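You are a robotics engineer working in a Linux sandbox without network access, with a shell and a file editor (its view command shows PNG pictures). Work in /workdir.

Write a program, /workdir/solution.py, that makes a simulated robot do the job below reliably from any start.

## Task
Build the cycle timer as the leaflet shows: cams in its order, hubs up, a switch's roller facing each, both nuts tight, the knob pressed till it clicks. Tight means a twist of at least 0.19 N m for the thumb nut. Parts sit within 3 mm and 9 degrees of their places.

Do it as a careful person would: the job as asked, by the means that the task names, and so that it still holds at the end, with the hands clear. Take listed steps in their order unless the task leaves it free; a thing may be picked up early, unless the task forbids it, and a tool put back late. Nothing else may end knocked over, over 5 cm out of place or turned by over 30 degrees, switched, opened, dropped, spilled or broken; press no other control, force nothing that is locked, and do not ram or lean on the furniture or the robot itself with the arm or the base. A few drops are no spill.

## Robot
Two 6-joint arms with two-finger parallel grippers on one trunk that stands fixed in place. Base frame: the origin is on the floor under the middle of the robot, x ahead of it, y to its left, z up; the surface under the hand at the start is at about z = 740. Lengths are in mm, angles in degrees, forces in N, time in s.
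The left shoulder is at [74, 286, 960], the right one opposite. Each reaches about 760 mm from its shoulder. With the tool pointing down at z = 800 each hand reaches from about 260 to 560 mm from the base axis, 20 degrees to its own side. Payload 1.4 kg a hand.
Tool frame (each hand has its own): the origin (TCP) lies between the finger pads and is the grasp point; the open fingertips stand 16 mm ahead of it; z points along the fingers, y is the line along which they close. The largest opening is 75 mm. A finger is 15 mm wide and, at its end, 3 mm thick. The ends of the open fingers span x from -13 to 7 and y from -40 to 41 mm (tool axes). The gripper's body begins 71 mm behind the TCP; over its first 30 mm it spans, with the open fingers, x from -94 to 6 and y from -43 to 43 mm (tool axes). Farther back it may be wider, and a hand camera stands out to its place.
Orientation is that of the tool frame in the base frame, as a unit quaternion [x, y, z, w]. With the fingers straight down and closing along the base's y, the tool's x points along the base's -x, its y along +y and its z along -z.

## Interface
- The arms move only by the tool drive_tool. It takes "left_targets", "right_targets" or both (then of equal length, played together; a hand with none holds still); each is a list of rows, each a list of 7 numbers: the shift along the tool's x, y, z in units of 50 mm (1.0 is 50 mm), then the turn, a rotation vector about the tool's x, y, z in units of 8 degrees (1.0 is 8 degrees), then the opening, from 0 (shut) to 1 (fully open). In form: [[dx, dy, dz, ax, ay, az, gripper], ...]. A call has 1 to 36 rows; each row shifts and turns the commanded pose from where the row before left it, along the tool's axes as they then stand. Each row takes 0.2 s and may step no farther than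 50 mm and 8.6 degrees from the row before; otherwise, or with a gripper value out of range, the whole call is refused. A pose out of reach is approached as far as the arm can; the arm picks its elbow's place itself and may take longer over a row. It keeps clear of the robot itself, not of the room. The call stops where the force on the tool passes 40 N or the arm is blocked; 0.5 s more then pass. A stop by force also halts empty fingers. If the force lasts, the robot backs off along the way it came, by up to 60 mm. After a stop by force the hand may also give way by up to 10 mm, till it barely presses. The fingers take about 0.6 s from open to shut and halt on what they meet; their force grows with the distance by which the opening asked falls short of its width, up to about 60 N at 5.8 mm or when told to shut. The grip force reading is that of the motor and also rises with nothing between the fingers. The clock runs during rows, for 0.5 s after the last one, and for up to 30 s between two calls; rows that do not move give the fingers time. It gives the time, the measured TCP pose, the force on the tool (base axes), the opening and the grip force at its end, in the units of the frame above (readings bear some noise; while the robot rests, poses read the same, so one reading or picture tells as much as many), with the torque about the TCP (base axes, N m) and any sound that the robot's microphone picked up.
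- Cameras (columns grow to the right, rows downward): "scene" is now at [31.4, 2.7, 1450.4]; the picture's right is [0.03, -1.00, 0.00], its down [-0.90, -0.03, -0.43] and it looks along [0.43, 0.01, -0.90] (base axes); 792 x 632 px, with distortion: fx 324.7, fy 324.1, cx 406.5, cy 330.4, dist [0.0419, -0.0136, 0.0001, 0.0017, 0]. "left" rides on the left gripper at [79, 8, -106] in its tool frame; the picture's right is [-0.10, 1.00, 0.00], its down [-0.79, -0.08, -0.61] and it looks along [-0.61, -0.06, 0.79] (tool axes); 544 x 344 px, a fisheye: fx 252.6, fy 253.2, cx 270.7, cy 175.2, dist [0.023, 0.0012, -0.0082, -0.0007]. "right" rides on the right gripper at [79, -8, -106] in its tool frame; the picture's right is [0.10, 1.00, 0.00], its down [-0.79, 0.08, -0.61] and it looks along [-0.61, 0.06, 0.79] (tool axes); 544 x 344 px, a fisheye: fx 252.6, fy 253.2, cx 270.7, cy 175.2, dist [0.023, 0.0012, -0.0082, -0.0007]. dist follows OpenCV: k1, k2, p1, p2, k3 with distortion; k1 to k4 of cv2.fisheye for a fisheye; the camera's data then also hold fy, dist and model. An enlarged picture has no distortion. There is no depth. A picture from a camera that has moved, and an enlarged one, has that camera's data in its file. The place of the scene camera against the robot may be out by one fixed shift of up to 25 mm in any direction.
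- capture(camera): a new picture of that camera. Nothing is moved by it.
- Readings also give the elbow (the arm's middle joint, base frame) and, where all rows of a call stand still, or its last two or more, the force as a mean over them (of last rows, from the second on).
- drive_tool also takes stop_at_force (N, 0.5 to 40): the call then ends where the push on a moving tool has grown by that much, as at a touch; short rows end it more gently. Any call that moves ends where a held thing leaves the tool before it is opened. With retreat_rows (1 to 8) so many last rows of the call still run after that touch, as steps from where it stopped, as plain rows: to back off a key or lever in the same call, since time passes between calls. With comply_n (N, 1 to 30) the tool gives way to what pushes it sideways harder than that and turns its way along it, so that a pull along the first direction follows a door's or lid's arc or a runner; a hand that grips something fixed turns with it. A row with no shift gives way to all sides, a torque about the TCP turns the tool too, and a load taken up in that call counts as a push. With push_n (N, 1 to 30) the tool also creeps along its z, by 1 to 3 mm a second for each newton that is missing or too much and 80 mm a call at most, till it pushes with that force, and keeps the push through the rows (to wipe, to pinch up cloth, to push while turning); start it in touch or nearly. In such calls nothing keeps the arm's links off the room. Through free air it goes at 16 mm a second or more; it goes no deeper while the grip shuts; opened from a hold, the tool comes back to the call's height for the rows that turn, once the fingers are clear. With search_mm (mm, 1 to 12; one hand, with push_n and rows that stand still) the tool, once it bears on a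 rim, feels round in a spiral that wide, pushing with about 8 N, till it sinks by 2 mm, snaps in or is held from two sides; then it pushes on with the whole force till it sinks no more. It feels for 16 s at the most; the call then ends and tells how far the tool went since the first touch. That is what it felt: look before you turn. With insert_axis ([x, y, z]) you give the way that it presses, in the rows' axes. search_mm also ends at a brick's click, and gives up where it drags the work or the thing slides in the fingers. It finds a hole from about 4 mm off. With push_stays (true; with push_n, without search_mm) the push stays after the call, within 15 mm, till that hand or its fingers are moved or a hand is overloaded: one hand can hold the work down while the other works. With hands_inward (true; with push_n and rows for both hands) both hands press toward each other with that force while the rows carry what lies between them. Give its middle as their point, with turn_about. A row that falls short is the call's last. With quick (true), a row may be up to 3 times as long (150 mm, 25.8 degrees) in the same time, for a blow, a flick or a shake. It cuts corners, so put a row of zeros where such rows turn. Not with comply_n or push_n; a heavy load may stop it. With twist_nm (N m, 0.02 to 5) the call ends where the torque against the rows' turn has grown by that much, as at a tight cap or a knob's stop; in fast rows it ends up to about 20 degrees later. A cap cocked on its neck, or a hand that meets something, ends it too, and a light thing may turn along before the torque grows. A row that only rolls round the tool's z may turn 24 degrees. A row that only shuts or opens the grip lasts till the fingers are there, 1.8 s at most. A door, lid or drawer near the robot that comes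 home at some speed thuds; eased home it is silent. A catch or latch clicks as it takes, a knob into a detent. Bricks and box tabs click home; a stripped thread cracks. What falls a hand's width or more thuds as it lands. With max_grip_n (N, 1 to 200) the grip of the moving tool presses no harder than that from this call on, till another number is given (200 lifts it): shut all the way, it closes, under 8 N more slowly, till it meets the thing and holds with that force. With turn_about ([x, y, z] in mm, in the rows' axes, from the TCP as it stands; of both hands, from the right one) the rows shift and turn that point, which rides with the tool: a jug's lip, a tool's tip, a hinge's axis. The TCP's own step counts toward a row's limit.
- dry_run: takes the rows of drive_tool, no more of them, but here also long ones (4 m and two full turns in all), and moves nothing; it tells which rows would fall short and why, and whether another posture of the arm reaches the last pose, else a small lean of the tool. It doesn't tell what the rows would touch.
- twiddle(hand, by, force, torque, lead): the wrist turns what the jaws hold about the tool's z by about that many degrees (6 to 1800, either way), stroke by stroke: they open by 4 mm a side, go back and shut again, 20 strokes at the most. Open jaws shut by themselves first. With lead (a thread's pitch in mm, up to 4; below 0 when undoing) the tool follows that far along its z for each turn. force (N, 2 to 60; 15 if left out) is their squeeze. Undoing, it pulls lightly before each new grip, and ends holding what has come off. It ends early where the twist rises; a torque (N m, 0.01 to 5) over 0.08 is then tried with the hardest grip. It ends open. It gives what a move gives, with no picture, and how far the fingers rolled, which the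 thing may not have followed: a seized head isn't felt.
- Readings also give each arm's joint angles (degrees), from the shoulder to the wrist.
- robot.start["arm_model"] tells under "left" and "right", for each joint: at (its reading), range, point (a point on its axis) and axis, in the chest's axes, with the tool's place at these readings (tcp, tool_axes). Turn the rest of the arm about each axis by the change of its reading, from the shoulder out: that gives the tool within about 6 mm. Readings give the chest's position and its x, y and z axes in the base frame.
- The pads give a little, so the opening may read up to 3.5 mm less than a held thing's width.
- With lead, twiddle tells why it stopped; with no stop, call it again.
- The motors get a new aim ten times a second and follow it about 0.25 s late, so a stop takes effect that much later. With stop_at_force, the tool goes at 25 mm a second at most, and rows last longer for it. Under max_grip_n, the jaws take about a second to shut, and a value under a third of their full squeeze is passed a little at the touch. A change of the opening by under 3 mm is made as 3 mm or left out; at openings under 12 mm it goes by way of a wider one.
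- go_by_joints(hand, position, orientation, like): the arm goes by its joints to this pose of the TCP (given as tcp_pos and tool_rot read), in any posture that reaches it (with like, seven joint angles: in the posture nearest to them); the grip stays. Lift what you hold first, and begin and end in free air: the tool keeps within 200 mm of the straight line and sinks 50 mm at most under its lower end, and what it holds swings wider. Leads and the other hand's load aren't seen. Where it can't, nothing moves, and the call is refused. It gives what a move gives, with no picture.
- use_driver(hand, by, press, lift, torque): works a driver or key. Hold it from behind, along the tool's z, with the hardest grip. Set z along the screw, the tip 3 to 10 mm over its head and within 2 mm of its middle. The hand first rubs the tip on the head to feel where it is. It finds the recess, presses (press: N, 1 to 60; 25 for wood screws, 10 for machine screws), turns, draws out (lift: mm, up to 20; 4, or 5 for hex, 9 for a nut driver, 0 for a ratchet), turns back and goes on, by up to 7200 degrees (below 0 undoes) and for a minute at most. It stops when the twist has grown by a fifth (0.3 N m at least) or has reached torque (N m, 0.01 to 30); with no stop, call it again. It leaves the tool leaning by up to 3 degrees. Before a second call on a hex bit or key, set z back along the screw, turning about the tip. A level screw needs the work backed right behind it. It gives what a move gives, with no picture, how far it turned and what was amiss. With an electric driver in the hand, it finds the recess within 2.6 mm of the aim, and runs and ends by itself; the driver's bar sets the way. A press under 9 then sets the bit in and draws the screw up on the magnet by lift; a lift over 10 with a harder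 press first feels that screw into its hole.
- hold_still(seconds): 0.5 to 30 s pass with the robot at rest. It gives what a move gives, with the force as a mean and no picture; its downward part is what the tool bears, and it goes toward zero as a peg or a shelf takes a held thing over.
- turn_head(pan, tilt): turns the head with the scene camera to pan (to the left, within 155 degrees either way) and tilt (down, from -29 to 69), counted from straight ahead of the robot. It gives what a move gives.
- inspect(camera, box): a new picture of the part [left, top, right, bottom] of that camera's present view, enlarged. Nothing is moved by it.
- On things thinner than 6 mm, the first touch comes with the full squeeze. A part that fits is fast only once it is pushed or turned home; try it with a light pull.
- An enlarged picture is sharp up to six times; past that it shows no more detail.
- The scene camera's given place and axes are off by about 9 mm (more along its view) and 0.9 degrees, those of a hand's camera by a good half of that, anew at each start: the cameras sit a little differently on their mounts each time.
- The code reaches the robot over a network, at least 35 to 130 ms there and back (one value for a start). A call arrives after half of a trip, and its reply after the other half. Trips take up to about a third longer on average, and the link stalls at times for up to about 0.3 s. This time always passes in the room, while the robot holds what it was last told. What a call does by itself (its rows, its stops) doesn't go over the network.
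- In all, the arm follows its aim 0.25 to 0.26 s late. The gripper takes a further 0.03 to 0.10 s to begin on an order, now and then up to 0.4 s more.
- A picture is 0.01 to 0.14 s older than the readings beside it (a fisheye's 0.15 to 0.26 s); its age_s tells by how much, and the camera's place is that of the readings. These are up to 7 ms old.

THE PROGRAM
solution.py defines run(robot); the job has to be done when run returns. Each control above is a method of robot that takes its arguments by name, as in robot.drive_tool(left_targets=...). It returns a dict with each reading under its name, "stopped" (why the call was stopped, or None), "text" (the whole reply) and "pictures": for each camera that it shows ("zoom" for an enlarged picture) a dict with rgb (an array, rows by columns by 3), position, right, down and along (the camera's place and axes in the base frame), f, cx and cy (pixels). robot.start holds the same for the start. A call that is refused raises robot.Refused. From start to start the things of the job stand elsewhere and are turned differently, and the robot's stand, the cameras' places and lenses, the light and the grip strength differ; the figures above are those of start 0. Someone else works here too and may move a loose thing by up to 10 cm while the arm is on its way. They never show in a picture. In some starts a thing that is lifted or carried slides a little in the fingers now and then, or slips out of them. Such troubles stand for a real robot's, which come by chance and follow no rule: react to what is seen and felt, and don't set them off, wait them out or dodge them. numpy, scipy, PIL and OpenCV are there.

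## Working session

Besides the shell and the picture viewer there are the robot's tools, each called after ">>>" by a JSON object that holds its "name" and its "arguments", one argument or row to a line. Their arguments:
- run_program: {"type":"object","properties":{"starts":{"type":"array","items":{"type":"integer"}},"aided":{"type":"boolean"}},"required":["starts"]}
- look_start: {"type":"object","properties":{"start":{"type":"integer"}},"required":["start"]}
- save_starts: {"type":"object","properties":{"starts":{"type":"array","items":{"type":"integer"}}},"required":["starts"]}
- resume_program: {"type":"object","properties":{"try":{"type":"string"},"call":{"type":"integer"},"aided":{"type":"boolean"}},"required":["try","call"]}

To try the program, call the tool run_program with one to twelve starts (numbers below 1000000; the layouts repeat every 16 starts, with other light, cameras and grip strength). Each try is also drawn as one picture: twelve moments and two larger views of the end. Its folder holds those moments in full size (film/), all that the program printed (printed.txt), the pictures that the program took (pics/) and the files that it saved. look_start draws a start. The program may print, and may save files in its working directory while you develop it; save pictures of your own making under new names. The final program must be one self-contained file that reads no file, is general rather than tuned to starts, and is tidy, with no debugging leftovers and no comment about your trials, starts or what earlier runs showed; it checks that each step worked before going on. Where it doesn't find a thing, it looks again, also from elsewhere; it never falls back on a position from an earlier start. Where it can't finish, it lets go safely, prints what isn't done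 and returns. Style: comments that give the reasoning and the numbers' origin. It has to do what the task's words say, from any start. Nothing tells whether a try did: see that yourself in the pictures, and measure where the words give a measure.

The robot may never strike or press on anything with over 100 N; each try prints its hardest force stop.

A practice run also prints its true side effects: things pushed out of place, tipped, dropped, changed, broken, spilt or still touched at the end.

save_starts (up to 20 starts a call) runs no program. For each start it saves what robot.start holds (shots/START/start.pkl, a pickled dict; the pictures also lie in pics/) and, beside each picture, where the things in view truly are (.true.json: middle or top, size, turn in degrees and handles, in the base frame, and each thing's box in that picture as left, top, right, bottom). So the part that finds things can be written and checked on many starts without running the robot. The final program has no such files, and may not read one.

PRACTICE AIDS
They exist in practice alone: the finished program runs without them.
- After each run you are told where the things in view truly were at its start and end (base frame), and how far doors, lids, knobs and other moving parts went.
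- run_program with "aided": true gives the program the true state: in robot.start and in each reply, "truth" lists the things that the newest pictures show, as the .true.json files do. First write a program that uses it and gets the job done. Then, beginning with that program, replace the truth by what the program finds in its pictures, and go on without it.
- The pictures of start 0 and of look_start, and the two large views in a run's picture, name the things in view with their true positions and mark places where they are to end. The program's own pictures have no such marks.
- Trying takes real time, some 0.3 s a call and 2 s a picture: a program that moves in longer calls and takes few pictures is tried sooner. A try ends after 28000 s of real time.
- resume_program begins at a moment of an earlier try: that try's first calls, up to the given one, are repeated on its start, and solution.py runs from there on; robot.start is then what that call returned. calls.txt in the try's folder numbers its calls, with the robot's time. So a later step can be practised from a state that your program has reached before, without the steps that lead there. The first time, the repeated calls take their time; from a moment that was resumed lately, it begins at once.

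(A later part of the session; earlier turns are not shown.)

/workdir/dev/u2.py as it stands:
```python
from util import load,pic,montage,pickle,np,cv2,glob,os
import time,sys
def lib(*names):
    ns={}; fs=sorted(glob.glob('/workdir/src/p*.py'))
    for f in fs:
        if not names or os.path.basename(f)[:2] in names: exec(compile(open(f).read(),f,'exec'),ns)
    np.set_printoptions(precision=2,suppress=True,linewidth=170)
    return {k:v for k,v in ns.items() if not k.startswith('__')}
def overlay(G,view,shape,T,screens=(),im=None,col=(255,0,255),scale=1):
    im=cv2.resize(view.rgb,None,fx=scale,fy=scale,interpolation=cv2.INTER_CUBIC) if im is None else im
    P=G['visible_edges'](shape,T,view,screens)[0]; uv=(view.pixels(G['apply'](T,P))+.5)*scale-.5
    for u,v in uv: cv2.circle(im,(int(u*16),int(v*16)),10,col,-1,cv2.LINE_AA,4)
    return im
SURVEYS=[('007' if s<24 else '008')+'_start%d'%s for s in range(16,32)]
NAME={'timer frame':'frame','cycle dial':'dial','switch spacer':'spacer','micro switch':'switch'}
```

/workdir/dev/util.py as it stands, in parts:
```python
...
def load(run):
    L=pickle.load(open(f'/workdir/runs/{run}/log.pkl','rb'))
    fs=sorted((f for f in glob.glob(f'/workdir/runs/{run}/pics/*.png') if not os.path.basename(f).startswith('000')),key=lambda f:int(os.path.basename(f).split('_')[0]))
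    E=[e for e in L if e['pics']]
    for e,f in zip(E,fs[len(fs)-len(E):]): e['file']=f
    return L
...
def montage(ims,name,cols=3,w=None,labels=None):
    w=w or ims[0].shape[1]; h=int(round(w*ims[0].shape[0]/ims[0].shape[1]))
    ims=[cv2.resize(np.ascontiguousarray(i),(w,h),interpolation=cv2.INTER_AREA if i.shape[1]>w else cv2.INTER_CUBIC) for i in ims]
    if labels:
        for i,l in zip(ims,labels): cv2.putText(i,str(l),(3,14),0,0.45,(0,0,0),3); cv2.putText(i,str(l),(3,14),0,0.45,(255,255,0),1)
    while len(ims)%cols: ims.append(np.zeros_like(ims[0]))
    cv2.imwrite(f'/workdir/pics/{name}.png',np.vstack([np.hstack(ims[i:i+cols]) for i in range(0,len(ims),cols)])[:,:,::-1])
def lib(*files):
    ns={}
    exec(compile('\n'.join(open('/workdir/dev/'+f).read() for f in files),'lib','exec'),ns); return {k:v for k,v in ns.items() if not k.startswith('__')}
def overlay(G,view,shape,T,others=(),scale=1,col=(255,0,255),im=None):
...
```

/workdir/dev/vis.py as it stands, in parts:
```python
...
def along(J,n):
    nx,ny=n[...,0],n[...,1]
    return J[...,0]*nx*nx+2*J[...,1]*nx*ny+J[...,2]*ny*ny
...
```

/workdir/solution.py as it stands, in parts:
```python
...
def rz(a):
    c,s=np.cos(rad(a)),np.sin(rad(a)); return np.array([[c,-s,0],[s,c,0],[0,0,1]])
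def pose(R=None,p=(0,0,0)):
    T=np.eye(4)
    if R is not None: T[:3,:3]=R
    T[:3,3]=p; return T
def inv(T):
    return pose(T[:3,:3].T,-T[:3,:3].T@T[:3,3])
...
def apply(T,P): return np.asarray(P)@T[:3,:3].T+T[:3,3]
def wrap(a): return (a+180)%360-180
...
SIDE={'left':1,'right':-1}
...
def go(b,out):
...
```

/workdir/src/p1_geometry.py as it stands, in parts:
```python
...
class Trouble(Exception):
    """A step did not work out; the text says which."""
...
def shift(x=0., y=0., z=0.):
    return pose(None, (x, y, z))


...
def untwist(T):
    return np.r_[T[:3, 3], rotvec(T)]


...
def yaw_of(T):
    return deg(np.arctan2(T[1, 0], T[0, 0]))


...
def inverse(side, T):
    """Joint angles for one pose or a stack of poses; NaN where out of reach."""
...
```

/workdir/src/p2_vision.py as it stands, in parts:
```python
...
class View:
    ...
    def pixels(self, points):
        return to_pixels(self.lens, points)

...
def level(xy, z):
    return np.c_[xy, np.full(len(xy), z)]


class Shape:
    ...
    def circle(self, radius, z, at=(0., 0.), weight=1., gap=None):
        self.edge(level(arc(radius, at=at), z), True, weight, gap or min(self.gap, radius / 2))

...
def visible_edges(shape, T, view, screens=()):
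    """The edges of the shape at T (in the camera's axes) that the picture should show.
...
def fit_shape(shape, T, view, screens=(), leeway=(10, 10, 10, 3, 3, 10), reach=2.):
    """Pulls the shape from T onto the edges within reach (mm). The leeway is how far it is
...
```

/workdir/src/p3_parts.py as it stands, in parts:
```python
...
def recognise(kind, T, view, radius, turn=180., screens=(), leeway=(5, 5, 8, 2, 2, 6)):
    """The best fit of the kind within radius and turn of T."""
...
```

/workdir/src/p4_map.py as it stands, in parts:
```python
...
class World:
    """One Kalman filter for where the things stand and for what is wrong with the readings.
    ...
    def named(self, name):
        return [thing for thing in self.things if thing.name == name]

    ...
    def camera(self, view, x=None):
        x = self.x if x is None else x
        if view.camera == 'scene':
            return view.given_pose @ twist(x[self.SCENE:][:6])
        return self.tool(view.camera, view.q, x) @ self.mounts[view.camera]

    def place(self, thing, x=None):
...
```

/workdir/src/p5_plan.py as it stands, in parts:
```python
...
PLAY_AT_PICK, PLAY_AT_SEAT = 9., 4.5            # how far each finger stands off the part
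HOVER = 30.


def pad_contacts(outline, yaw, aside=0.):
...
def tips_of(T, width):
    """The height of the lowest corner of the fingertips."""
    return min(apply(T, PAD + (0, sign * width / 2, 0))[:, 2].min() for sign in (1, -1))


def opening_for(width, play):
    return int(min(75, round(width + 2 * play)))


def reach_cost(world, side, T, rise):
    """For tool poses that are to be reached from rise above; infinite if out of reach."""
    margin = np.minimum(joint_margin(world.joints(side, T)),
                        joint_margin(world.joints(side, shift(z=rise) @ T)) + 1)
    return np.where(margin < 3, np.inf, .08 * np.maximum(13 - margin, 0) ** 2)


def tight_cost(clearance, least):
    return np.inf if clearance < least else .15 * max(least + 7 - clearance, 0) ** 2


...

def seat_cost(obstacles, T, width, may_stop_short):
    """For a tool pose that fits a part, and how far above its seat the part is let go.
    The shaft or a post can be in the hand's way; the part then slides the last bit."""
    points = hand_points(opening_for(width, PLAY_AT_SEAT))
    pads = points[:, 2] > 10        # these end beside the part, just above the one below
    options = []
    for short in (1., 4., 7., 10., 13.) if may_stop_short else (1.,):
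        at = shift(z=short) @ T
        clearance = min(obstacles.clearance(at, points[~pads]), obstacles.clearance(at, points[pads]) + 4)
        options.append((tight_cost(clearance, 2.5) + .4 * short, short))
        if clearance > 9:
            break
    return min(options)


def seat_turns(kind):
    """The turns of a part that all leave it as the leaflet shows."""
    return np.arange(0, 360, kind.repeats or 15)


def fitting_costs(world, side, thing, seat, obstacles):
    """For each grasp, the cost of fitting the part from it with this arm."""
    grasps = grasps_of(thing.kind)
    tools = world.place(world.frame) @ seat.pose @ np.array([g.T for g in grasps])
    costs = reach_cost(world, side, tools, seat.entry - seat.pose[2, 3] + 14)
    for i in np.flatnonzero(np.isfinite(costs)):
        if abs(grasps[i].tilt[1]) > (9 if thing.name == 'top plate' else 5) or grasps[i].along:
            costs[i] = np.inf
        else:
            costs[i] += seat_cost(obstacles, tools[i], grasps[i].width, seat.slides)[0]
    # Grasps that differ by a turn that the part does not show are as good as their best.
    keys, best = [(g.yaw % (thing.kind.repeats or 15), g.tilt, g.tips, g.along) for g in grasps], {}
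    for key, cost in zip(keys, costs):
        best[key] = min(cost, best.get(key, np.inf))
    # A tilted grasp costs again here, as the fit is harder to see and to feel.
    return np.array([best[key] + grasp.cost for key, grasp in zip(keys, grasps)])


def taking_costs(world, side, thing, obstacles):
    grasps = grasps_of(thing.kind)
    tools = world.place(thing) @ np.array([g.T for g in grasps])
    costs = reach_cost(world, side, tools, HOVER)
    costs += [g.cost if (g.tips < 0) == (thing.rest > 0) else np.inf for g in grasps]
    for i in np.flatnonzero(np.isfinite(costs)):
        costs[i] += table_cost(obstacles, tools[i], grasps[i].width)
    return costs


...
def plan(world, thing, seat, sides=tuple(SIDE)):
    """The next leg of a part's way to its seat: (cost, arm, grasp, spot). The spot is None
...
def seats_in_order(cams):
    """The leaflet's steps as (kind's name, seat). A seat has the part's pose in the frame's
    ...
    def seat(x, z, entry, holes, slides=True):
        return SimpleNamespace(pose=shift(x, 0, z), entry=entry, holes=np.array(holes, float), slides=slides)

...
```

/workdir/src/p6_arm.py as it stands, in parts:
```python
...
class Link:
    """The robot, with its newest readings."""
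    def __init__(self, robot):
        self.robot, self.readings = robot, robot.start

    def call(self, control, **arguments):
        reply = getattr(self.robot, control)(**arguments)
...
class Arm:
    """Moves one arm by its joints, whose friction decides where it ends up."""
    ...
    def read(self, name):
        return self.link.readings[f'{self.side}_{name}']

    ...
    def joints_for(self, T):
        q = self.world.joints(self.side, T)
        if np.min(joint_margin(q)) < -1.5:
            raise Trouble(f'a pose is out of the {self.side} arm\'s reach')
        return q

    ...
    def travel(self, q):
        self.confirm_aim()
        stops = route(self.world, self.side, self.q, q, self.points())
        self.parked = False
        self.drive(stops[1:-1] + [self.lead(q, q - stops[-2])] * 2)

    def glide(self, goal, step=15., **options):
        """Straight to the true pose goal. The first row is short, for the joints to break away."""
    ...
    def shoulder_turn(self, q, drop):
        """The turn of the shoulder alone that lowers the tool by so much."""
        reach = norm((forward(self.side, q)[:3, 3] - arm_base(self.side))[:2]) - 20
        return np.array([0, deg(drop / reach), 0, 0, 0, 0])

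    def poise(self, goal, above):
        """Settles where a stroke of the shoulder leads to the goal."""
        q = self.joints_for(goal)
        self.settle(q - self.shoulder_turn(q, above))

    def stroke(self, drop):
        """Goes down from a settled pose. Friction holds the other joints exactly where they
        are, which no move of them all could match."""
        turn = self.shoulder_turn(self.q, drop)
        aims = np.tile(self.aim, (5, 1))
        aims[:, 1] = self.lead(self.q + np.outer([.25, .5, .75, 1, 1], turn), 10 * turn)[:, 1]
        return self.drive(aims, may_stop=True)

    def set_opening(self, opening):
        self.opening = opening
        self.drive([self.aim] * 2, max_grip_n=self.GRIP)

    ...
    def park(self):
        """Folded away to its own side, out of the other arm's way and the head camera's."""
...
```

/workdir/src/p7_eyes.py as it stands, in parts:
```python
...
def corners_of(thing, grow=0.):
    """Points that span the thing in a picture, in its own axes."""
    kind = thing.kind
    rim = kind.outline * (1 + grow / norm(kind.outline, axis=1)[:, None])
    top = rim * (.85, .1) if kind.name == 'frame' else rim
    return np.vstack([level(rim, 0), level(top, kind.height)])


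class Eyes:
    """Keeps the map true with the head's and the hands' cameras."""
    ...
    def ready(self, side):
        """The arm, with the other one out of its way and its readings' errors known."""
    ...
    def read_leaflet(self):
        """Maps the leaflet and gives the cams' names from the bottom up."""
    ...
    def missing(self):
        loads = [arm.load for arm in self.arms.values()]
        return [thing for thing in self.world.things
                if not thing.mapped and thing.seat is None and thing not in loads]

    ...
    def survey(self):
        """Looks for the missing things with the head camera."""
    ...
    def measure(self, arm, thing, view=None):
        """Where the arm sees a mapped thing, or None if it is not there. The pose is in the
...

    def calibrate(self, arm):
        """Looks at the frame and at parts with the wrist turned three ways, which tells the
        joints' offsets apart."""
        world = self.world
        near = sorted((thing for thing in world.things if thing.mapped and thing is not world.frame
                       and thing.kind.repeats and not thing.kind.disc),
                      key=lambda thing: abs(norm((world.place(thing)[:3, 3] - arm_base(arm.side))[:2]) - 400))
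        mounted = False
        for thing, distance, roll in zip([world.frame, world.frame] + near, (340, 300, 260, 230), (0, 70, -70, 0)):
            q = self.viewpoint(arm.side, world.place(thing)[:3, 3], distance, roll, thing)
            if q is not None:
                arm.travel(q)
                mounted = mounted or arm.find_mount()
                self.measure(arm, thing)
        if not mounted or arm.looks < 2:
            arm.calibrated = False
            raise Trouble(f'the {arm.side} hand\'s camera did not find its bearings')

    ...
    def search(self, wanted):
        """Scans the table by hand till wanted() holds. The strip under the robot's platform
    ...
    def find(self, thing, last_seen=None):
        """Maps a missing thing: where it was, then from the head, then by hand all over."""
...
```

```bash
cd /workdir && cat > src/p8_job.py <<'E'
# ---------------------------------------------------------------------------- the job

class Builder:
    def __init__(self, robot):
        self.link, self.world = Link(robot), World()
        self.arms = {side: Arm(self.link, self.world, side) for side in SIDE}
        self.eyes = Eyes(self.link, self.world, self.arms)
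        self.steps = None       # those of the leaflet that are still to do

    def prepare(self):
        for arm in self.arms.values():
            arm.park()
        cams = self.eyes.read_leaflet()
        self.eyes.survey()
        if not self.world.frame.mapped:
            raise Trouble('the frame was not found')
        self.eyes.search(lambda: not self.eyes.missing())
        self.steps = seats_in_order(cams)

    def build(self):
        if dbg_restore(self) is None:  # DEV
            self.prepare()  # DEV
        # FINAL self.prepare()
        while self.steps:
            dbg_checkpoint(self)  # DEV
            name, seat = self.steps[0]
            arm = self.fetch(name, seat)
            self.fit(arm, seat)
            self.steps.pop(0)

    # Getting hold of a part.

    def fetch(self, name, seat):
        """Gets a part of that name into a hand that can fit it; gives the arm."""
        for _ in range(12):
            loose = [thing for thing in self.world.named(name) if thing.seat is None]
            if not any(thing.mapped for thing in loose):
                self.eyes.find(loose[0])
            legs = [(plan(self.world, thing, seat), thing) for thing in loose if thing.mapped]
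            leg, thing = min(legs, key=lambda option: option[0][0] if option[0] else np.inf)
            if not leg:
                raise Trouble(f'the {name} is out of reach')
            _, side, grasp, spot = leg
            dbg('plan', name, side, 'cost %.1f' % leg[0], grasp.yaw, grasp.tilt, self.world.place(thing)[:2, 3], None if spot is None else spot[:2, 3])  # DEV
            was_calibrated = self.arms[side].calibrated
            arm = self.eyes.ready(side)
            seen = self.hover(arm, thing, grasp) if was_calibrated else None
            if seen is not None and self.pick(arm, thing, grasp, seen):
                if spot is None:
                    return arm
                self.put_down(arm, spot)
        raise Trouble(f'the {name} could not be picked up')

    def hover(self, arm, thing, grasp):
        """Where the part is seen from over the grasp; None if the plan has to be made anew."""
        planned = self.world.place(thing)
        arm.opening = opening_for(grasp.width, PLAY_AT_PICK)
        arm.travel(arm.joints_for(shift(z=HOVER) @ planned @ grasp.T))
        seen = self.eyes.measure(arm, thing)
        if seen is None:
            thing.mapped = False
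            self.eyes.find(thing, planned[:2, 3])
            return None
        turn = wrap(yaw_of(seen) - yaw_of(planned)) if thing.kind.repeats else 0.
        if norm((seen - planned)[:2, 3]) > 10 or abs(turn) > 7:
            return None
        return pose(rz(yaw_of(planned) + turn), seen[:3, 3])

    def pick(self, arm, thing, grasp, seen):
        """Grips and lifts the part; tells whether it came along."""
        goal = seen @ grasp.T
        arm.glide(shift(z=10) @ goal)
        arm.poise(goal, 6.)
        arm.stroke(8.5 if grasp.tips == 0 else 6.)      # a light touch finds the table's height
        held = inv(arm.tool) @ seen
        dbg('pick off', untwist(inv(goal) @ arm.tool))  # DEV
        arm.set_opening(0.)
        dbg('grip', arm.read('width'), grasp.width, arm.read('grasp_force'))  # DEV
        if not -5 < arm.read('width') - grasp.width < 3:
            arm.set_opening(opening_for(grasp.width, PLAY_AT_PICK))
            arm.glide(shift(z=HOVER) @ goal)
            return False
        held[1, 3] = inv(grasp.T)[1, 3]     # the fingers have centred it
        arm.load, arm.held, thing.mapped = thing, held, False
        arm.glide(shift(z=HOVER) @ goal)
        self.eyes.measure_load(arm)
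        return True

    def put_down(self, arm, spot):
        thing, width = arm.load, arm.read('width')
        goal = spot @ inv(arm.held)
        goal = shift(z=max(0, self.world.table - tips_of(goal, width))) @ goal
        arm.travel(arm.joints_for(shift(z=HOVER) @ goal))
        arm.glide(shift(z=-2.5) @ goal, step=8.)
        self.world.put(thing, arm.tool @ arm.held, (3, 3, 3))
        arm.load, thing.rest = None, 0.
        arm.set_opening(opening_for(width, PLAY_AT_PICK))
        arm.glide(shift(z=HOVER) @ goal)

    # Fitting it.

    def choose_turn(self, arm, seat):
        """The best of the part's right poses for the way it is held, and the height over
        that at which to let go."""
        world, options = self.world, []
        obstacles = world.obstacles()
        for turn in seat_turns(arm.load.kind):
            target = seat.pose @ pose(rz(turn))
            tool = world.place(world.frame) @ target @ inv(arm.held)
            cost, short = seat_cost(obstacles, tool, arm.read('width'), seat.slides, SLACK)
            options.append((cost + reach_cost(world, arm.side, tool, seat.rise, SLACK), turn, short, target))
        cost, _, short, target = min(options)
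        dbg('turn cost', cost, 'short', short)  # DEV
        if not np.isfinite(cost):
            raise Trouble(f'the {arm.load.name} is held so that it cannot be fitted')
        return target, short

    def sight(self, arm):
        """The frame and the held part in one picture, so that the readings' errors cancel."""
        frame = self.world.frame
        view = arm.look(np.vstack([apply(self.world.place(frame), corners_of(frame, 5)),
                                   apply(arm.tool @ arm.held, corners_of(arm.load, 5))]))
        self.eyes.measure_load(arm, view)
        seen = self.eyes.measure(arm, frame, view)
        if seen is None:
            raise Trouble('the frame is not where it was')
        return seen

    def fit(self, arm, seat):
        thing = arm.load
        target, short = self.choose_turn(arm, seat)
        frame = self.world.place(self.world.frame)

        def at(height):
            """The tool's pose with the part that far over its seat."""
            return frame @ shift(z=height) @ target @ inv(arm.held)

        def part(q):
            """The part's pose in its seat's axes."""
            return inv(frame @ target) @ self.world.tool(arm.side, q) @ arm.held
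        entry = seat.entry - seat.pose[2, 3]
        arm.travel(arm.joints_for(at(entry + 22)))
        frame = self.sight(arm)
        for attempt in range(4):
            arm.glide(at(entry + 9))
            for look in range(6):
                arm.poise(at(entry - 1.5), 8.)
                frame = self.sight(arm)
                ahead = part(arm.q + arm.shoulder_turn(arm.q, part(arm.q)[2, 3] - entry + 1.5))
                miss = norm((apply(ahead, seat.holes) - seat.holes)[:, :2], axis=1).max()
                dbg('miss %.2f' % miss, untwist(ahead), 'height %.1f' % (part(arm.q)[2, 3] - entry))  # DEV
                if miss < .8 + .15 * look:
                    break
            arm.stroke(part(arm.q)[2, 3] - entry + 9)
            dbg('engaged', untwist(part(arm.q)), 'depth %.1f' % (entry - part(arm.q)[2, 3]), arm.read('force'))  # DEV
            dbg_look(self, arm)  # DEV
            if part(arm.q)[2, 3] < entry - 5.5:
                break
        else:
            raise Trouble(f'the {thing.name} did not go on')
        arm.glide(at(short - 2), step=8., may_stop=True, stop_at_force=20)
        dbg('slid', untwist(part(arm.q)), arm.read('force'))  # DEV
        dbg_look(self, arm)  # DEV
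        if part(arm.q)[2, 3] > short + 3:
            raise Trouble(f'the {thing.name} stuck on its way down')
        arm.load, thing.seat = None, target
        arm.set_opening(opening_for(arm.read('width'), PLAY_AT_SEAT))
        arm.glide(at(entry + 22))
        self.check_seat(arm, thing)

    def check_seat(self, arm, thing):
        frame = self.world.frame
        view = arm.look(apply(self.world.place(frame), corners_of(frame, 5)))
        seen = self.eyes.measure(arm, frame, view)
        expected = inv(self.world.camera(view)) @ seen @ thing.seat
        screens = self.eyes.screens(view, thing)
        fit = fit_shape(thing.kind.shape, expected, view, screens, (.7, .7, 3, 1.5, 1.5, 4), 2.)
        dbg_fit('seat ' + thing.name, view, thing.kind.shape, fit, screens, untwist(inv(expected) @ fit.T))  # DEV


def run(robot):
    builder = Builder(robot)
    try:
        builder.build()
    except Trouble as trouble:
        print('Not done:', trouble)
    finally:  # DEV
        dbg_end(builder)  # DEV
E
python3 - <<'E'
p='/workdir/src/p7_eyes.py'; s=open(p).read()
s=s.replace('''    def calibrate(self, arm):''','''    def measure_load(self, arm, view=None):
        """Finds how the part lies in the fingers now."""
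        kind, mount = arm.load.kind, self.world.mounts[arm.side]
        view = view or arm.look(apply(arm.tool @ arm.held, corners_of(arm.load, 10)))
        expected, screens, leeway = inv(mount) @ arm.held, self.screens(view, arm.load), (3, 3, 2, 3, 3, 4)
        fit = fit_shape(kind.shape, expected, view, screens, leeway, 1.5)
        if kind.disc or fit.score < .7:
            fit = max(fit, recognise(kind, expected, view, 8., 16., screens, leeway), key=lambda f: f.score)
        dbg_fit('load ' + kind.name, view, kind.shape, fit, screens, untwist(inv(expected) @ fit.T))  # DEV
        if fit.score < kind.least_score:
            raise Trouble(f'the {kind.name} is not seen in the fingers')
        arm.held = mount @ fit.T

    def calibrate(self, arm):''')
open(p,'w').write(s)
p='/workdir/src/p5_plan.py'; s=open(p).read()
s=s.replace("HOVER = 30.\n","HOVER = 30.\nSLACK = 2.5     # in mm or degrees: what a plan keeps in hand for the errors of its doing\n")
s=s.replace("def reach_cost(world, side, T, rise):","def reach_cost(world, side, T, rise, slack=0.):")
s=s.replace("np.where(margin < 3, np.inf","np.where(margin < 3 - slack, np.inf")
s=s.replace("def tight_cost(clearance, least):\n    return np.inf if clearance < least else","def tight_cost(clearance, least, slack=0.):\n    return np.inf if clearance < least - slack else")
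s=s.replace("def seat_cost(obstacles, T, width, may_stop_short):","def seat_cost(obstacles, T, width, may_stop_short, slack=0.):")
s=s.replace("tight_cost(clearance, 2.5) + .4","tight_cost(clearance, 2.5, slack) + .4")
s=s.replace("tools, seat.entry - seat.pose[2, 3] + 14)","tools, seat.rise)")
s=s.replace("""        return SimpleNamespace(pose=shift(x, 0, z), entry=entry, holes=np.array(holes, float), slides=slides)""","""        return SimpleNamespace(pose=shift(x, 0, z), entry=entry, rise=entry - z + 18,
                               holes=np.array(holes, float), slides=slides)""")
open(p,'w').write(s)
E
cat > dev/dbg.py <<'E'
# ---- development helpers
import os, pickle, time, traceback
np.set_printoptions(precision=2, suppress=True, linewidth=200)
DBG = SimpleNamespace(n=0, time=0., t0=time.time(), log=None, views=[], lines=[], resume=None, stop=None, looks=True)
def dbg(*a):
    if DBG.log is None: DBG.log = open('dbg.txt', 'w'); os.makedirs('ov', exist_ok=True)
    line = '%4d %6.1f ' % (DBG.n, DBG.time) + ' '.join('%.2f' % x if isinstance(x, float) else str(x) for x in a)
    DBG.log.write(line + '\n'); DBG.log.flush()
def dbg_call(control, arguments, reply):
    DBG.n += 1; DBG.time = reply.get('time', DBG.time)
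    if reply.get('stopped'): dbg('STOPPED', control, reply['stopped'], '|', reply['text'][:300].replace('\n', ' '))
    for l in reply.get('text', '').split('\n'):
        if any(w in l for w in ('sound', 'short', 'heard', 'click', 'thud', 'crack')): dbg('TEXT', control, l[:300])
def dbg_fit(name, view, shape, fit, screens=(), *more):
    dbg('fit', name, 'score %.2f n %d' % (fit.score, fit.count), *more)
    im = view.rgb.copy()
    P = visible_edges(shape, fit.T, view, screens)[0]
    if len(P):
        for u, v in view.pixels(apply(fit.T, P)): cv2.circle(im, (int(u * 16), int(v * 16)), 10, (255, 0, 255), -1, cv2.LINE_AA, 4)
    cv2.imwrite('ov/%04d_%s.jpg' % (DBG.n, name.replace(' ', '_')), im[:, :, ::-1])
    DBG.views.append(dict(n=DBG.n, name=name, T=fit.T, score=fit.score, camera=view.camera, q=view.q, width=view.width, lens={k: v for k, v in view.lens.items() if k != 'rgb'}))
def dbg_look(b, arm):
    if DBG.looks:
        view = arm.look(apply(arm.tool, level(arc(55, count=8), 10)))
        cv2.imwrite('ov/%04d_look.jpg' % DBG.n, view.rgb[:, :, ::-1])
def dbg_checkpoint(b, label=''):
    w = b.world; things = [w.leaflet] + w.things
    dbg('==== STEP', 17 - len(b.steps), b.steps[0][0], label, 'real %.0f cpu %.0f' % (time.time() - DBG.t0, time.process_time()))
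    st = dict(n=DBG.n, w={k: v for k, v in vars(w).items() if k not in ('things', 'leaflet', 'frame')},
              things=[{k: v for k, v in vars(t).items() if k != 'kind'} for t in things],
              arms={s: {k: (things.index(v) if k == 'load' and v else v) for k, v in vars(a).items() if k not in ('link', 'world')} for s, a in b.arms.items()},
              cams=[n for n, _ in b.steps if n.endswith(' cam')], left=len(b.steps), readings={k: v for k, v in b.link.readings.items() if k not in ('pictures', 'truth')})
    pickle.dump(st, open('ck%02d%s.pkl' % (17 - len(b.steps), label), 'wb'))
    if DBG.stop is not None and 17 - len(b.steps) >= DBG.stop and not label: raise Trouble('dev stop')
def dbg_start(robot):
    if not DBG.resume: return robot.start
    st = pickle.load(open(DBG.resume, 'rb'))
    return {**st['readings'], 'pictures': {s: st['arms'][s]['lens'] for s in SIDE}}
def dbg_restore(b):
    if not DBG.resume: return None
    st = pickle.load(open(DBG.resume, 'rb')); w = b.world; things = [w.leaflet] + w.things; DBG.n = st['n']
    vars(w).update(st['w'])
    for t, d in zip(things, st['things']): vars(t).update(d)
    for s, d in st['arms'].items():
        vars(b.arms[s]).update(d)
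        if d['load']: b.arms[s].load = things[d['load']]
    b.steps = seats_in_order(['blue cam'] * (5 - len(st['cams'])) + st['cams'])[-st['left']:]
    return True
def dbg_end(b):
    dbg('END', 'steps left', len(b.steps or []), 'real %.0f cpu %.0f' % (time.time() - DBG.t0, time.process_time()), traceback.format_exc()[-1500:] if 'NoneType: None' not in traceback.format_exc() else '')
    w = b.world; dbg('state', w.x[:11], w.x[11:22], w.x[22:29])
    pickle.dump(DBG.views, open('views.pkl', 'wb'))
    print('steps left', len(b.steps or []), 'sim %.0f real %.0f cpu %.0f' % (DBG.time, time.time() - DBG.t0, time.process_time()))
E
cat > build.py <<'E'
"""build.py [final] [stop=N] [resume=path] [extra=file] [looks=0]"""
import sys, glob, re
opt = dict(a.split('=') if '=' in a else (a, 1) for a in sys.argv[1:])
text = ''.join(open(f).read() for f in sorted(glob.glob('/workdir/src/p*.py')))
if 'final' in opt:
    text = ''.join(l.replace('# FINAL ', '') for l in text.splitlines(True) if not l.rstrip().endswith('# DEV'))
    assert 'dbg' not in text
else:
    text += '\n\n' + open('/workdir/dev/dbg.py').read()
    if 'stop' in opt: text += 'DBG.stop = %s\n' % opt['stop']
    if 'looks' in opt: text += 'DBG.looks = %s\n' % opt['looks']
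    if 'resume' in opt:
        import pickle
        text += 'DBG.resume = %r\n' % ('/workdir/runs/' + opt['resume']); print('resume at call', pickle.load(open('/workdir/runs/' + opt['resume'], 'rb'))['n'])
    if 'extra' in opt: text += open('/workdir/dev/' + opt['extra']).read()
compile(text, 'solution.py', 'exec'); open('/workdir/solution.py', 'w').write(text); print(text.count('\n'), 'lines')
E
python3 - <<'E'
p='/workdir/src/p6_arm.py'; s=open(p).read()
s=s.replace("""        self.robot, self.readings = robot, robot.start
""","""        self.robot, self.readings = robot, robot.start
        self.readings = dbg_start(robot)  # DEV
""")
open(p,'w').write(s)
E
python3 build.py stop=4; python3 -m pyflakes solution.py 2>/dev/null | head
```

```text
1975 lines
```

>>> {"name": "run_program", "arguments": {
  "starts": [1]
}}

```text
start 1: the program ran to its end; ended at 212 s after 117 calls; force stops 0; side effects: timer ratchet is still touched; picture: runs/012_start1/film.png
truly, at the start (base frame, mm): timer frame middle [456.0, 196.0, 799.0], turned -179.0 degrees; ratchet wheel middle [299.0, 306.0, 744.0], turned -43.0 degrees; switch spacer middle [302.0, 186.0, 744.0], turned -39.0 degrees; blue cam middle [530.0, 443.0, 745.0], turned -15.0 degrees; micro switch middle [465.0, -183.0, 745.0], turned -3.0 degrees; green cam middle [507.0, 31.0, 745.0], turned -60.0 degrees; micro switch middle [315.0, -242.0, 745.0], turned -28.0 degrees; yellow cam middle [429.0, 405.0, 745.0], turned -96.0 degrees; micro switch middle [322.0, -143.0, 745.0], turned 10.0 degrees; red cam middle [384.0, 308.0, 745.0], turned 65.0 degrees; micro switch middle [381.0, -77.0, 745.0], turned 134.0 degrees; white cam middle [539.0, 322.0, 745.0], turned 51.0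 degrees; micro switch middle [401.0, 25.0, 745.0], turned -44.0 degrees; top plate middle [588.0, -55.0, 753.0], turned -82.0 degrees; cycle dial middle [363.0, 473.0, 744.0], turned -91.0 degrees; thumb nut middle [606.0, 77.0, 748.0], turned -70.0 degrees
truly, at the end (base frame, mm): timer frame middle [456.0, 196.0, 799.0], turned -179.0 degrees; ratchet wheel middle [476.0, 197.0, 808.0], turned -179.0 degrees; switch spacer middle [429.0, 196.0, 774.0], turned 2.0 degrees; blue cam middle [530.0, 443.0, 745.0], turned -15.0 degrees; micro switch middle [465.0, -183.0, 745.0], turned -3.0 degrees; green cam middle [507.0, 31.0, 745.0], turned -60.0 degrees; micro switch middle [315.0, -242.0, 745.0], turned -28.0 degrees; yellow cam middle [429.0, 405.0, 745.0], turned -96.0 degrees; micro switch middle [322.0, -143.0, 745.0], turned 10.0 degrees; red cam middle [384.0, 308.0, 745.0], turned 65.0 degrees; micro switch middle [381.0, -77.0, 745.0], turned 134.0 degrees; white cam middle [539.0, 322.0, 745.0], turned 51.0 degrees; micro switch middle [401.0, 25.0, 745.0], turned -44.0 degrees; top plate middle [588.0, -55.0, 753.0], turned -82.0 degrees; cycle dial middle [363.0, 473.0, 744.0], turned -91.0 degrees; thumb nut middle [606.0, 77.0, 748.0], turned -70.0 degrees
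Not done: the ratchet wheel stuck on its way down
steps left 16 sim 212 real 410 cpu 38
```

```bash
cd /workdir/runs/012_start1 && cut -c1-170 dbg.txt | grep -v "route\|fit spot\|learn.*scene"
```

```text
   4    7.0 fit leaflet score 0.77 n 571
  12    7.0 survey: missing ['knob']
  15   36.7 fit fingers score 0.86 n 169 [ 5.64 -6.75 12.78  0.   -0.02  0.21]
  16   36.7 fit measure frame score 0.71 n 832 misfit 0.00 spread [27.56 23.54 18.38  2.7   3.9   4.57]
  16   36.7 learn frame left score 0.71 surprise 1.8 [-13.54  -8.33  -1.49  -1.51  -0.57   2.73]
  18   41.0 fit measure frame score 0.81 n 829 misfit 0.00 spread [2.69 2.97 2.31 0.57 0.73 0.48]
  18   41.0 learn frame left score 0.81 surprise 2.1 [-4.05 -0.38  2.93  0.38  0.13 -0.19]
  20   46.8 fit measure switch score 0.77 n 285 misfit 0.56 spread [3.17 3.39 2.7  0.42 0.67 1.39]
  20   46.8 learn switch left score 0.77 surprise 1.5 [-1.29 -4.67  1.17 -0.15  0.19  0.21]
  22   49.7 fit measure yellow cam score 0.88 n 322 misfit 0.22 spread [3.43 4.82 1.43 0.42 0.37 2.41]
  22   49.7 learn yellow cam left score 0.88 surprise 0.5 [ 0.09 -1.27  0.09  0.14  0.4  -0.28]
  32   68.7 fit fingers score 0.68 n 180 [-7.07 -0.04 -0.04 -0.    0.05  0.2 ]
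  33   68.7 fit measure frame score 0.75 n 814 misfit 0.00 spread [28.72 25.46 31.55  3.28  3.94  4.13]
  33   68.7 learn frame right score 0.75 surprise 0.8 [-0.95  1.14 -4.27  0.55 -0.05  1.48]
  35   72.9 fit measure frame score 0.76 n 826 misfit 0.00 spread [2.36 2.16 2.35 0.55 0.49 0.48]
  35   72.9 learn frame right score 0.76 surprise 1.5 [-0.42 -0.17 -0.66  0.81 -0.38 -0.16]
  37   78.6 fit measure switch score 0.73 n 289 misfit 0.57 spread [3.71 3.03 2.08 0.43 0.52 1.39]
  37   78.6 learn switch right score 0.73 surprise 0.9 [ 2.92  0.44  0.27  0.14 -0.22  0.51]
  39   82.4 fit measure switch score 0.77 n 296 misfit 0.22 spread [3.12 2.86 1.6  0.4  0.43 1.16]
  39   82.4 learn switch right score 0.77 surprise 2.1 [-4.26  3.39 -0.46 -0.49  0.53  0.24]
  71  136.2 ==== STEP 0 spacer  real 248 cpu 32
  71  136.2 plan spacer left cost 7.2 90 (0, 0) [301.75 188.22] None
  74  145.1 fit measure spacer score 0.03 n 142 misfit 2.03 spread [3.66 2.62 2.1  0.37 0.52 1.85]
  74  145.1 fit measure spacer score 0.17 n 135 misfit 2.03 spread [3.66 2.62 2.1  0.37 0.52 1.85]
  76  148.8 learn spacer left score 0.87 surprise 0.0 [-0.   -0.   -0.05 -0.   -0.09 -0.  ]
  76  148.8 plan spacer left cost 7.2 90 (0, 0) [301.05 110.44] None
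  78  152.4 fit measure spacer score 0.86 n 197 misfit 0.26 spread [3.43 2.21 1.97 0.34 0.5  1.94]
  78  152.4 learn spacer left score 0.86 surprise 1.6 [ 3.18 -2.15 -1.85  0.11  0.25 -0.28]
  81  158.3 pick off [ 0.5  -2.14 -2.46  0.32  0.08 -0.03]
  82  160.1 grip 17.10 18.00 26.80
  84  161.5 fit load spacer score 0.65 n 114 [ 0.12  1.29  1.07 -0.59 -0.44  0.02]
  84  161.5 turn cost 4.80 short 10.00
  86  164.3 fit load spacer score 0.75 n 114 [ 0.1   0.18 -0.42 -0.21 -0.01 -0.05]
  86  164.3 fit measure frame score 0.78 n 755 misfit 0.00 spread [1.9  1.54 1.15 0.32 0.37 0.37]
  86  164.3 learn frame left score 0.78 surprise 1.8 [-0.55  2.43 -1.13  0.23 -0.12  0.04]
  89  168.4 fit load spacer score 0.78 n 113 [ 0.17  0.19 -0.29  0.06 -0.14 -0.18]
  89  168.4 fit measure frame score 0.77 n 711 misfit 0.00 spread [1.48 1.34 1.06 0.3  0.34 0.33]
  89  168.4 learn frame left score 0.77 surprise 1.0 [-0.26  1.21 -0.58  0.24  0.04  0.04]
  89  168.4 miss 0.09 [-0.08  0.01 61.51  0.17  0.    0.05] height 5.3
  90  170.3 engaged [-0.7   0.99 54.55  0.5   0.68 -0.16] depth 8.5 [-0.2, 1.3, 0.8]
  92  173.2 slid [-0.54  1.47  7.5   0.27 -0.06 -0.09] [0.3, 0.7, 1.0]
  96  176.7 fit measure frame score 0.79 n 778 misfit 0.00 spread [1.39 1.33 1.02 0.3  0.31 0.31]
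  96  176.7 learn frame left score 0.79 surprise 0.8 [-0.04  0.98 -0.26  0.29 -0.03  0.01]
  96  176.7 fit seat spacer score 0.89 n 107 [-0.02  0.06 -0.   -0.24 -0.08  0.36]
  96  176.7 ==== STEP 1 ratchet wheel  real 328 cpu 34
  96  176.7 plan ratchet wheel left cost 11.0 45 (-10, 0) [299.91 308.69] None
  98  181.6 fit measure ratchet wheel score 0.25 n 342 misfit 0.27 spread [2.36 2.64 1.14 0.33 0.33 1.47]
  98  181.6 fit measure ratchet wheel score 0.25 n 342 misfit 0.27 spread [2.36 2.64 1.14 0.33 0.33 1.47]
 100  183.9 learn ratchet wheel left score 0.65 surprise 0.3 [ 0.   -0.    1.34 -0.02  0.1   0.  ]
 100  183.9 plan ratchet wheel left cost 11.0 45 (-10, 0) [300.86 307.11] None
 102  187.0 fit measure ratchet wheel score 0.79 n 336 misfit 0.29 spread [2.26 2.24 1.14 0.33 0.32 1.4 ]
 102  187.0 learn ratchet wheel left score 0.79 surprise 1.1 [-0.    0.    1.23 -0.26  0.48  0.  ]
 105  193.0 pick off [-0.68  0.31 -0.67  0.06 -0.11  0.05]
 106  194.8 grip 48.70 49.91 27.90
 108  196.3 fit load ratchet wheel score 0.80 n 285 [ 0.34  0.44  0.08 -0.34  0.12 -0.1 ]
 108  196.3 turn cost 8.44 short 1.00
 110  201.3 fit load ratchet wheel score 0.76 n 284 [ 0.14  0.02 -0.45  0.06  0.1   0.04]
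 110  201.3 fit measure frame score 0.87 n 352 misfit 0.00 spread [1.42 1.44 1.   0.29 0.3  0.3 ]
 110  201.3 learn frame left score 0.87 surprise 1.8 [-2.16 -0.74  0.42  0.15  0.33 -0.04]
 113  205.5 fit load ratchet wheel score 0.75 n 284 [ 0.02  0.   -0.06 -0.01  0.04 -0.02]
 113  205.5 fit measure frame score 0.87 n 337 misfit 0.00 spread [1.36 1.38 0.97 0.28 0.29 0.29]
 113  205.5 learn frame left score 0.87 surprise 1.7 [-1.8  -0.73  0.42  0.18  0.35  0.08]
 113  205.5 miss 0.33 [ 0.19  0.27 87.07  0.09 -0.13 -0.04] height 4.4
 114  207.4 engaged [ 1.37 -0.25 79.37 -0.28 -0.94 -0.14] depth 9.2 [-1.1, 1.0, 0.3]
 116  211.5 STOPPED drive_tool stopped in row 12 (left hand): the force on the tool changed by as much as was asked; the commanded pose now lies on the row's line, as far
 116  211.5 slid [ 1.45 -1.39 33.44 -0.39 -0.37 -0.07] [0.8, -0.9, 0.4]
 117  211.5 END steps left 16 real 410 cpu 38 
 117  211.5 state [ 0.39 -0.03  0.05 -1.19 -1.43  3.    0.47 -0.05 -0.77  1.21  1.04] [ 0.11  0.21  0.24 -1.23 -0.19  1.3  -0.4   0.17 -0.29 -1.13 -0.46] [  3.21 -16.78  
```

```bash
cd /workdir && cat > dev/m.py <<'E'
"""m.py RUN [w=400] [cols=3] pattern...  -> pics/a.png"""
import sys,glob,os
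from util import montage,cv2
a=sys.argv[2:]; o=dict(x.split('=') for x in a if '=' in x); fs=[]
for p in a:
    if '=' not in p: fs+=sorted(glob.glob('/workdir/runs/%s/%s'%(sys.argv[1],p if '/' in p else 'ov/'+(p.zfill(4)+'*' if p.isdigit() else '*'+p+'*'))))
import numpy as np
def sq(i):
    n=max(i.shape[:2]); z=np.zeros((n,n,3),np.uint8); z[:i.shape[0],:i.shape[1]]=i; return z
ims=[cv2.imread(f)[:,:,::-1] for f in fs]
if len({i.shape for i in ims})>1: ims=[sq(i) for i in ims]
montage(ims,'a',min(len(ims),int(o.get('cols',3))),int(o.get('w',400)),[os.path.basename(f)[:-4] for f in fs]); print(len(fs))
E
grep STOPPED runs/012_start1/dbg.txt; python3 dev/m.py 012_start1 89 93 98 113 115 117 cols=4 w=380
```

```text
 116  211.5 STOPPED drive_tool stopped in row 12 (left hand): the force on the tool changed by as much as was asked; the commanded pose now lies on the row's line, as far along as the tool got | time: 211.5 left_tcp_pos: [474.1, 198.7, 822.2] left_tool_rot: [0.906, 0.414, 0.082, -0.046] left_force: [0.8, -0.9, 0.4] left_ft_torque: [0.03, 0.05, -0.03] left_width: 48.7 left_grasp_force: 27.4 left_joint angles: [23.4, 36.3, 0.0, 96.3, 45.1, 100.5, -107.7] left_elbow: [222.1, 229.9, 1173.0] rig
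8
```

View /workdir/pics/a.png

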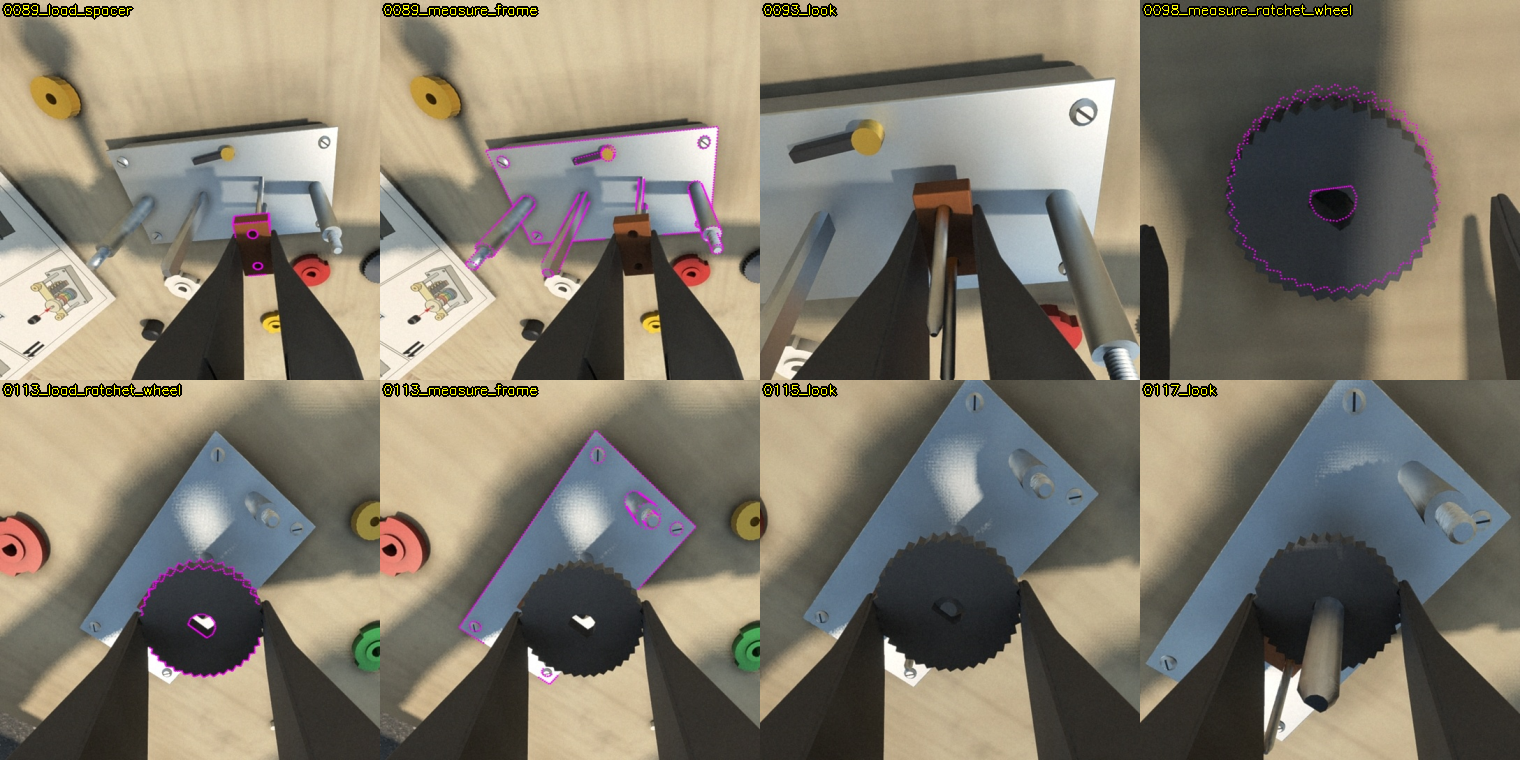

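```bash
cd /workdir && ls runs/012_start1/film; cat > dev/t22.py <<'E'
from u2 import *
G=lib('p1','p2','p3','p4','p5'); globals().update(G)
st=pickle.load(open('/workdir/runs/012_start1/ck01.pkl','rb')); w=World(); vars(w).update(st['w'])
for t,d in zip([w.leaflet]+w.things,st['things']): vars(t).update(d)
T=pose(Rotation.from_quat([0.906, 0.414, 0.082, -0.046]).as_matrix(),[474.1, 198.7, 822.2]); X=inv(w.place(w.frame))@w.tool('left',inverse('left',T))
for p in ([68,0,78.2],[-68,0,78.2],[27,11,63],[27,-11,63],[-20,0,88.6]): print(p,apply(inv(X),p))
E
python3 dev/t22.py
```

```text
00_0s.png
01_7s.png
02_25s.png
03_37s.png
04_62s.png
05_79s.png
06_99s.png
07_116s.png
08_142s.png
09_161s.png
10_191s.png
11_212s.png
[68, 0, 78.2] [-56.16 -61.08 -35.82]
[-68, 0, 78.2] [ 38.66  35.14 -20.1 ]
[27, 11, 63] [-37.79 -24.24 -17.43]
[27, -11, 63] [-22.45 -39.78 -14.76]
[-20, 0, 88.6] [  6.94   1.14 -35.9 ]
```

```bash
cd /workdir && grep "fit spot" runs/012_start1/dbg.txt | cut -c1-130; ls runs/012_start1/ov | grep -i "knob\|nut"; ls runs/012_start1/pics | grep png | tr '\n' ' '
```

```text
  12    7.0 fit spot frame score 0.83 n 873 0.83 [430.44 196.06 782.42] -178.47
  12    7.0 fit spot thumb nut score 0.90 n 172 0.87 [595.4   78.02 735.98] 0.01
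  12    7.0 fit spot thumb nut score 0.88 n 172 0.86 [557.14 126.05 735.74] 0.02
  12    7.0 fit spot green cam score 0.84 n 334 0.82 [493.36  31.   738.77] -60.38
  12    7.0 fit spot dial score 0.87 n 267 0.79 [346.22 477.59 739.47] -92.41
  12    7.0 fit spot blue cam score 0.81 n 330 0.77 [516.02 449.02 736.14] -15.39
  12    7.0 fit spot spacer score 0.82 n 197 0.76 [286.77 189.04 734.45] -38.19
  12    7.0 fit spot switch score 0.80 n 292 0.76 [ 456.89 -186.73  736.34] -2.67
  12    7.0 fit spot red cam score 0.81 n 342 0.75 [369.01 311.66 737.15] 64.60
  12    7.0 fit spot white cam score 0.75 n 350 0.73 [525.24 327.94 736.73] 50.98
  12    7.0 fit spot yellow cam score 0.79 n 329 0.72 [414.82 410.86 736.06] -95.83
  12    7.0 fit spot switch score 0.77 n 304 0.72 [390.2   22.82 735.53] -44.09
  12    7.0 fit spot switch score 0.74 n 295 0.69 [ 304.99 -249.62  735.75] -28.02
  12    7.0 fit spot switch score 0.71 n 295 0.69 [366.28 -76.76 735.66] 134.38
  12    7.0 fit spot switch score 0.68 n 301 0.64 [ 311.68 -146.05  735.28] 10.31
  12    7.0 fit spot ratchet wheel score 0.66 n 360 0.62 [283.03 308.92 739.16] -42.87
  12    7.0 fit spot top plate score 0.64 n 384 0.62 [579.67 -55.53 746.38] -81.35
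  76  148.8 fit spot spacer score 0.87 n 197 0.81 [301.07 110.42 739.86] -41.67
 100  183.9 fit spot ratchet wheel score 0.65 n 347 0.62 [300.71 307.12 738.68] -43.02
0012_spot_thumb_nut.jpg
000_left.png 000_right.png 000_scene.png 004_scene.png 005_zoom.png 006_scene.png 007_zoom.png 008_zoom.png 009_zoom.png 011_zoom.png 012_zoom.png 014_zoom.png 015_zoom.png 020_zoom.png 021_zoom.png 023_zoom.png 026_zoom.png 028_zoom.png 031_zoom.png 033_zoom.png 035_zoom.png 041_zoom.png 042_zoom.png 044_zoom.png 047_zoom.png 049_zoom.png 052_zoom.png 054_zoom.png 056_zoom.png 060_zoom.png 062_zoom.png 065_zoom.png 069_zoom.png 071_zoom.png 073_zoom.png 077_zoom.png 079_zoom.png 082_zoom.png 086_zoom.png 088_zoom.png 092_zoom.png 094_zoom.png 097_zoom.png 104_zoom.png 106_zoom.png 109_zoom.png 112_zoom.png 114_zoom.png 117_zoom.png 120_zoom.png 122_zoom.png 124_zoom.png 131_zoom.png 133_zoom.png 137_zoom.png 139_zoom.png 141_zoom.png 
```

```bash
cd /workdir && df -h . | tail -1; python3 dev/m.py 012_start1 pics/012_zoom.png pics/035_zoom.png pics/06*_zoom.png pics/07*_zoom.png cols=4 w=380
```

```text
/dev/vda        252G  1.8G   80G   3% /
10
```

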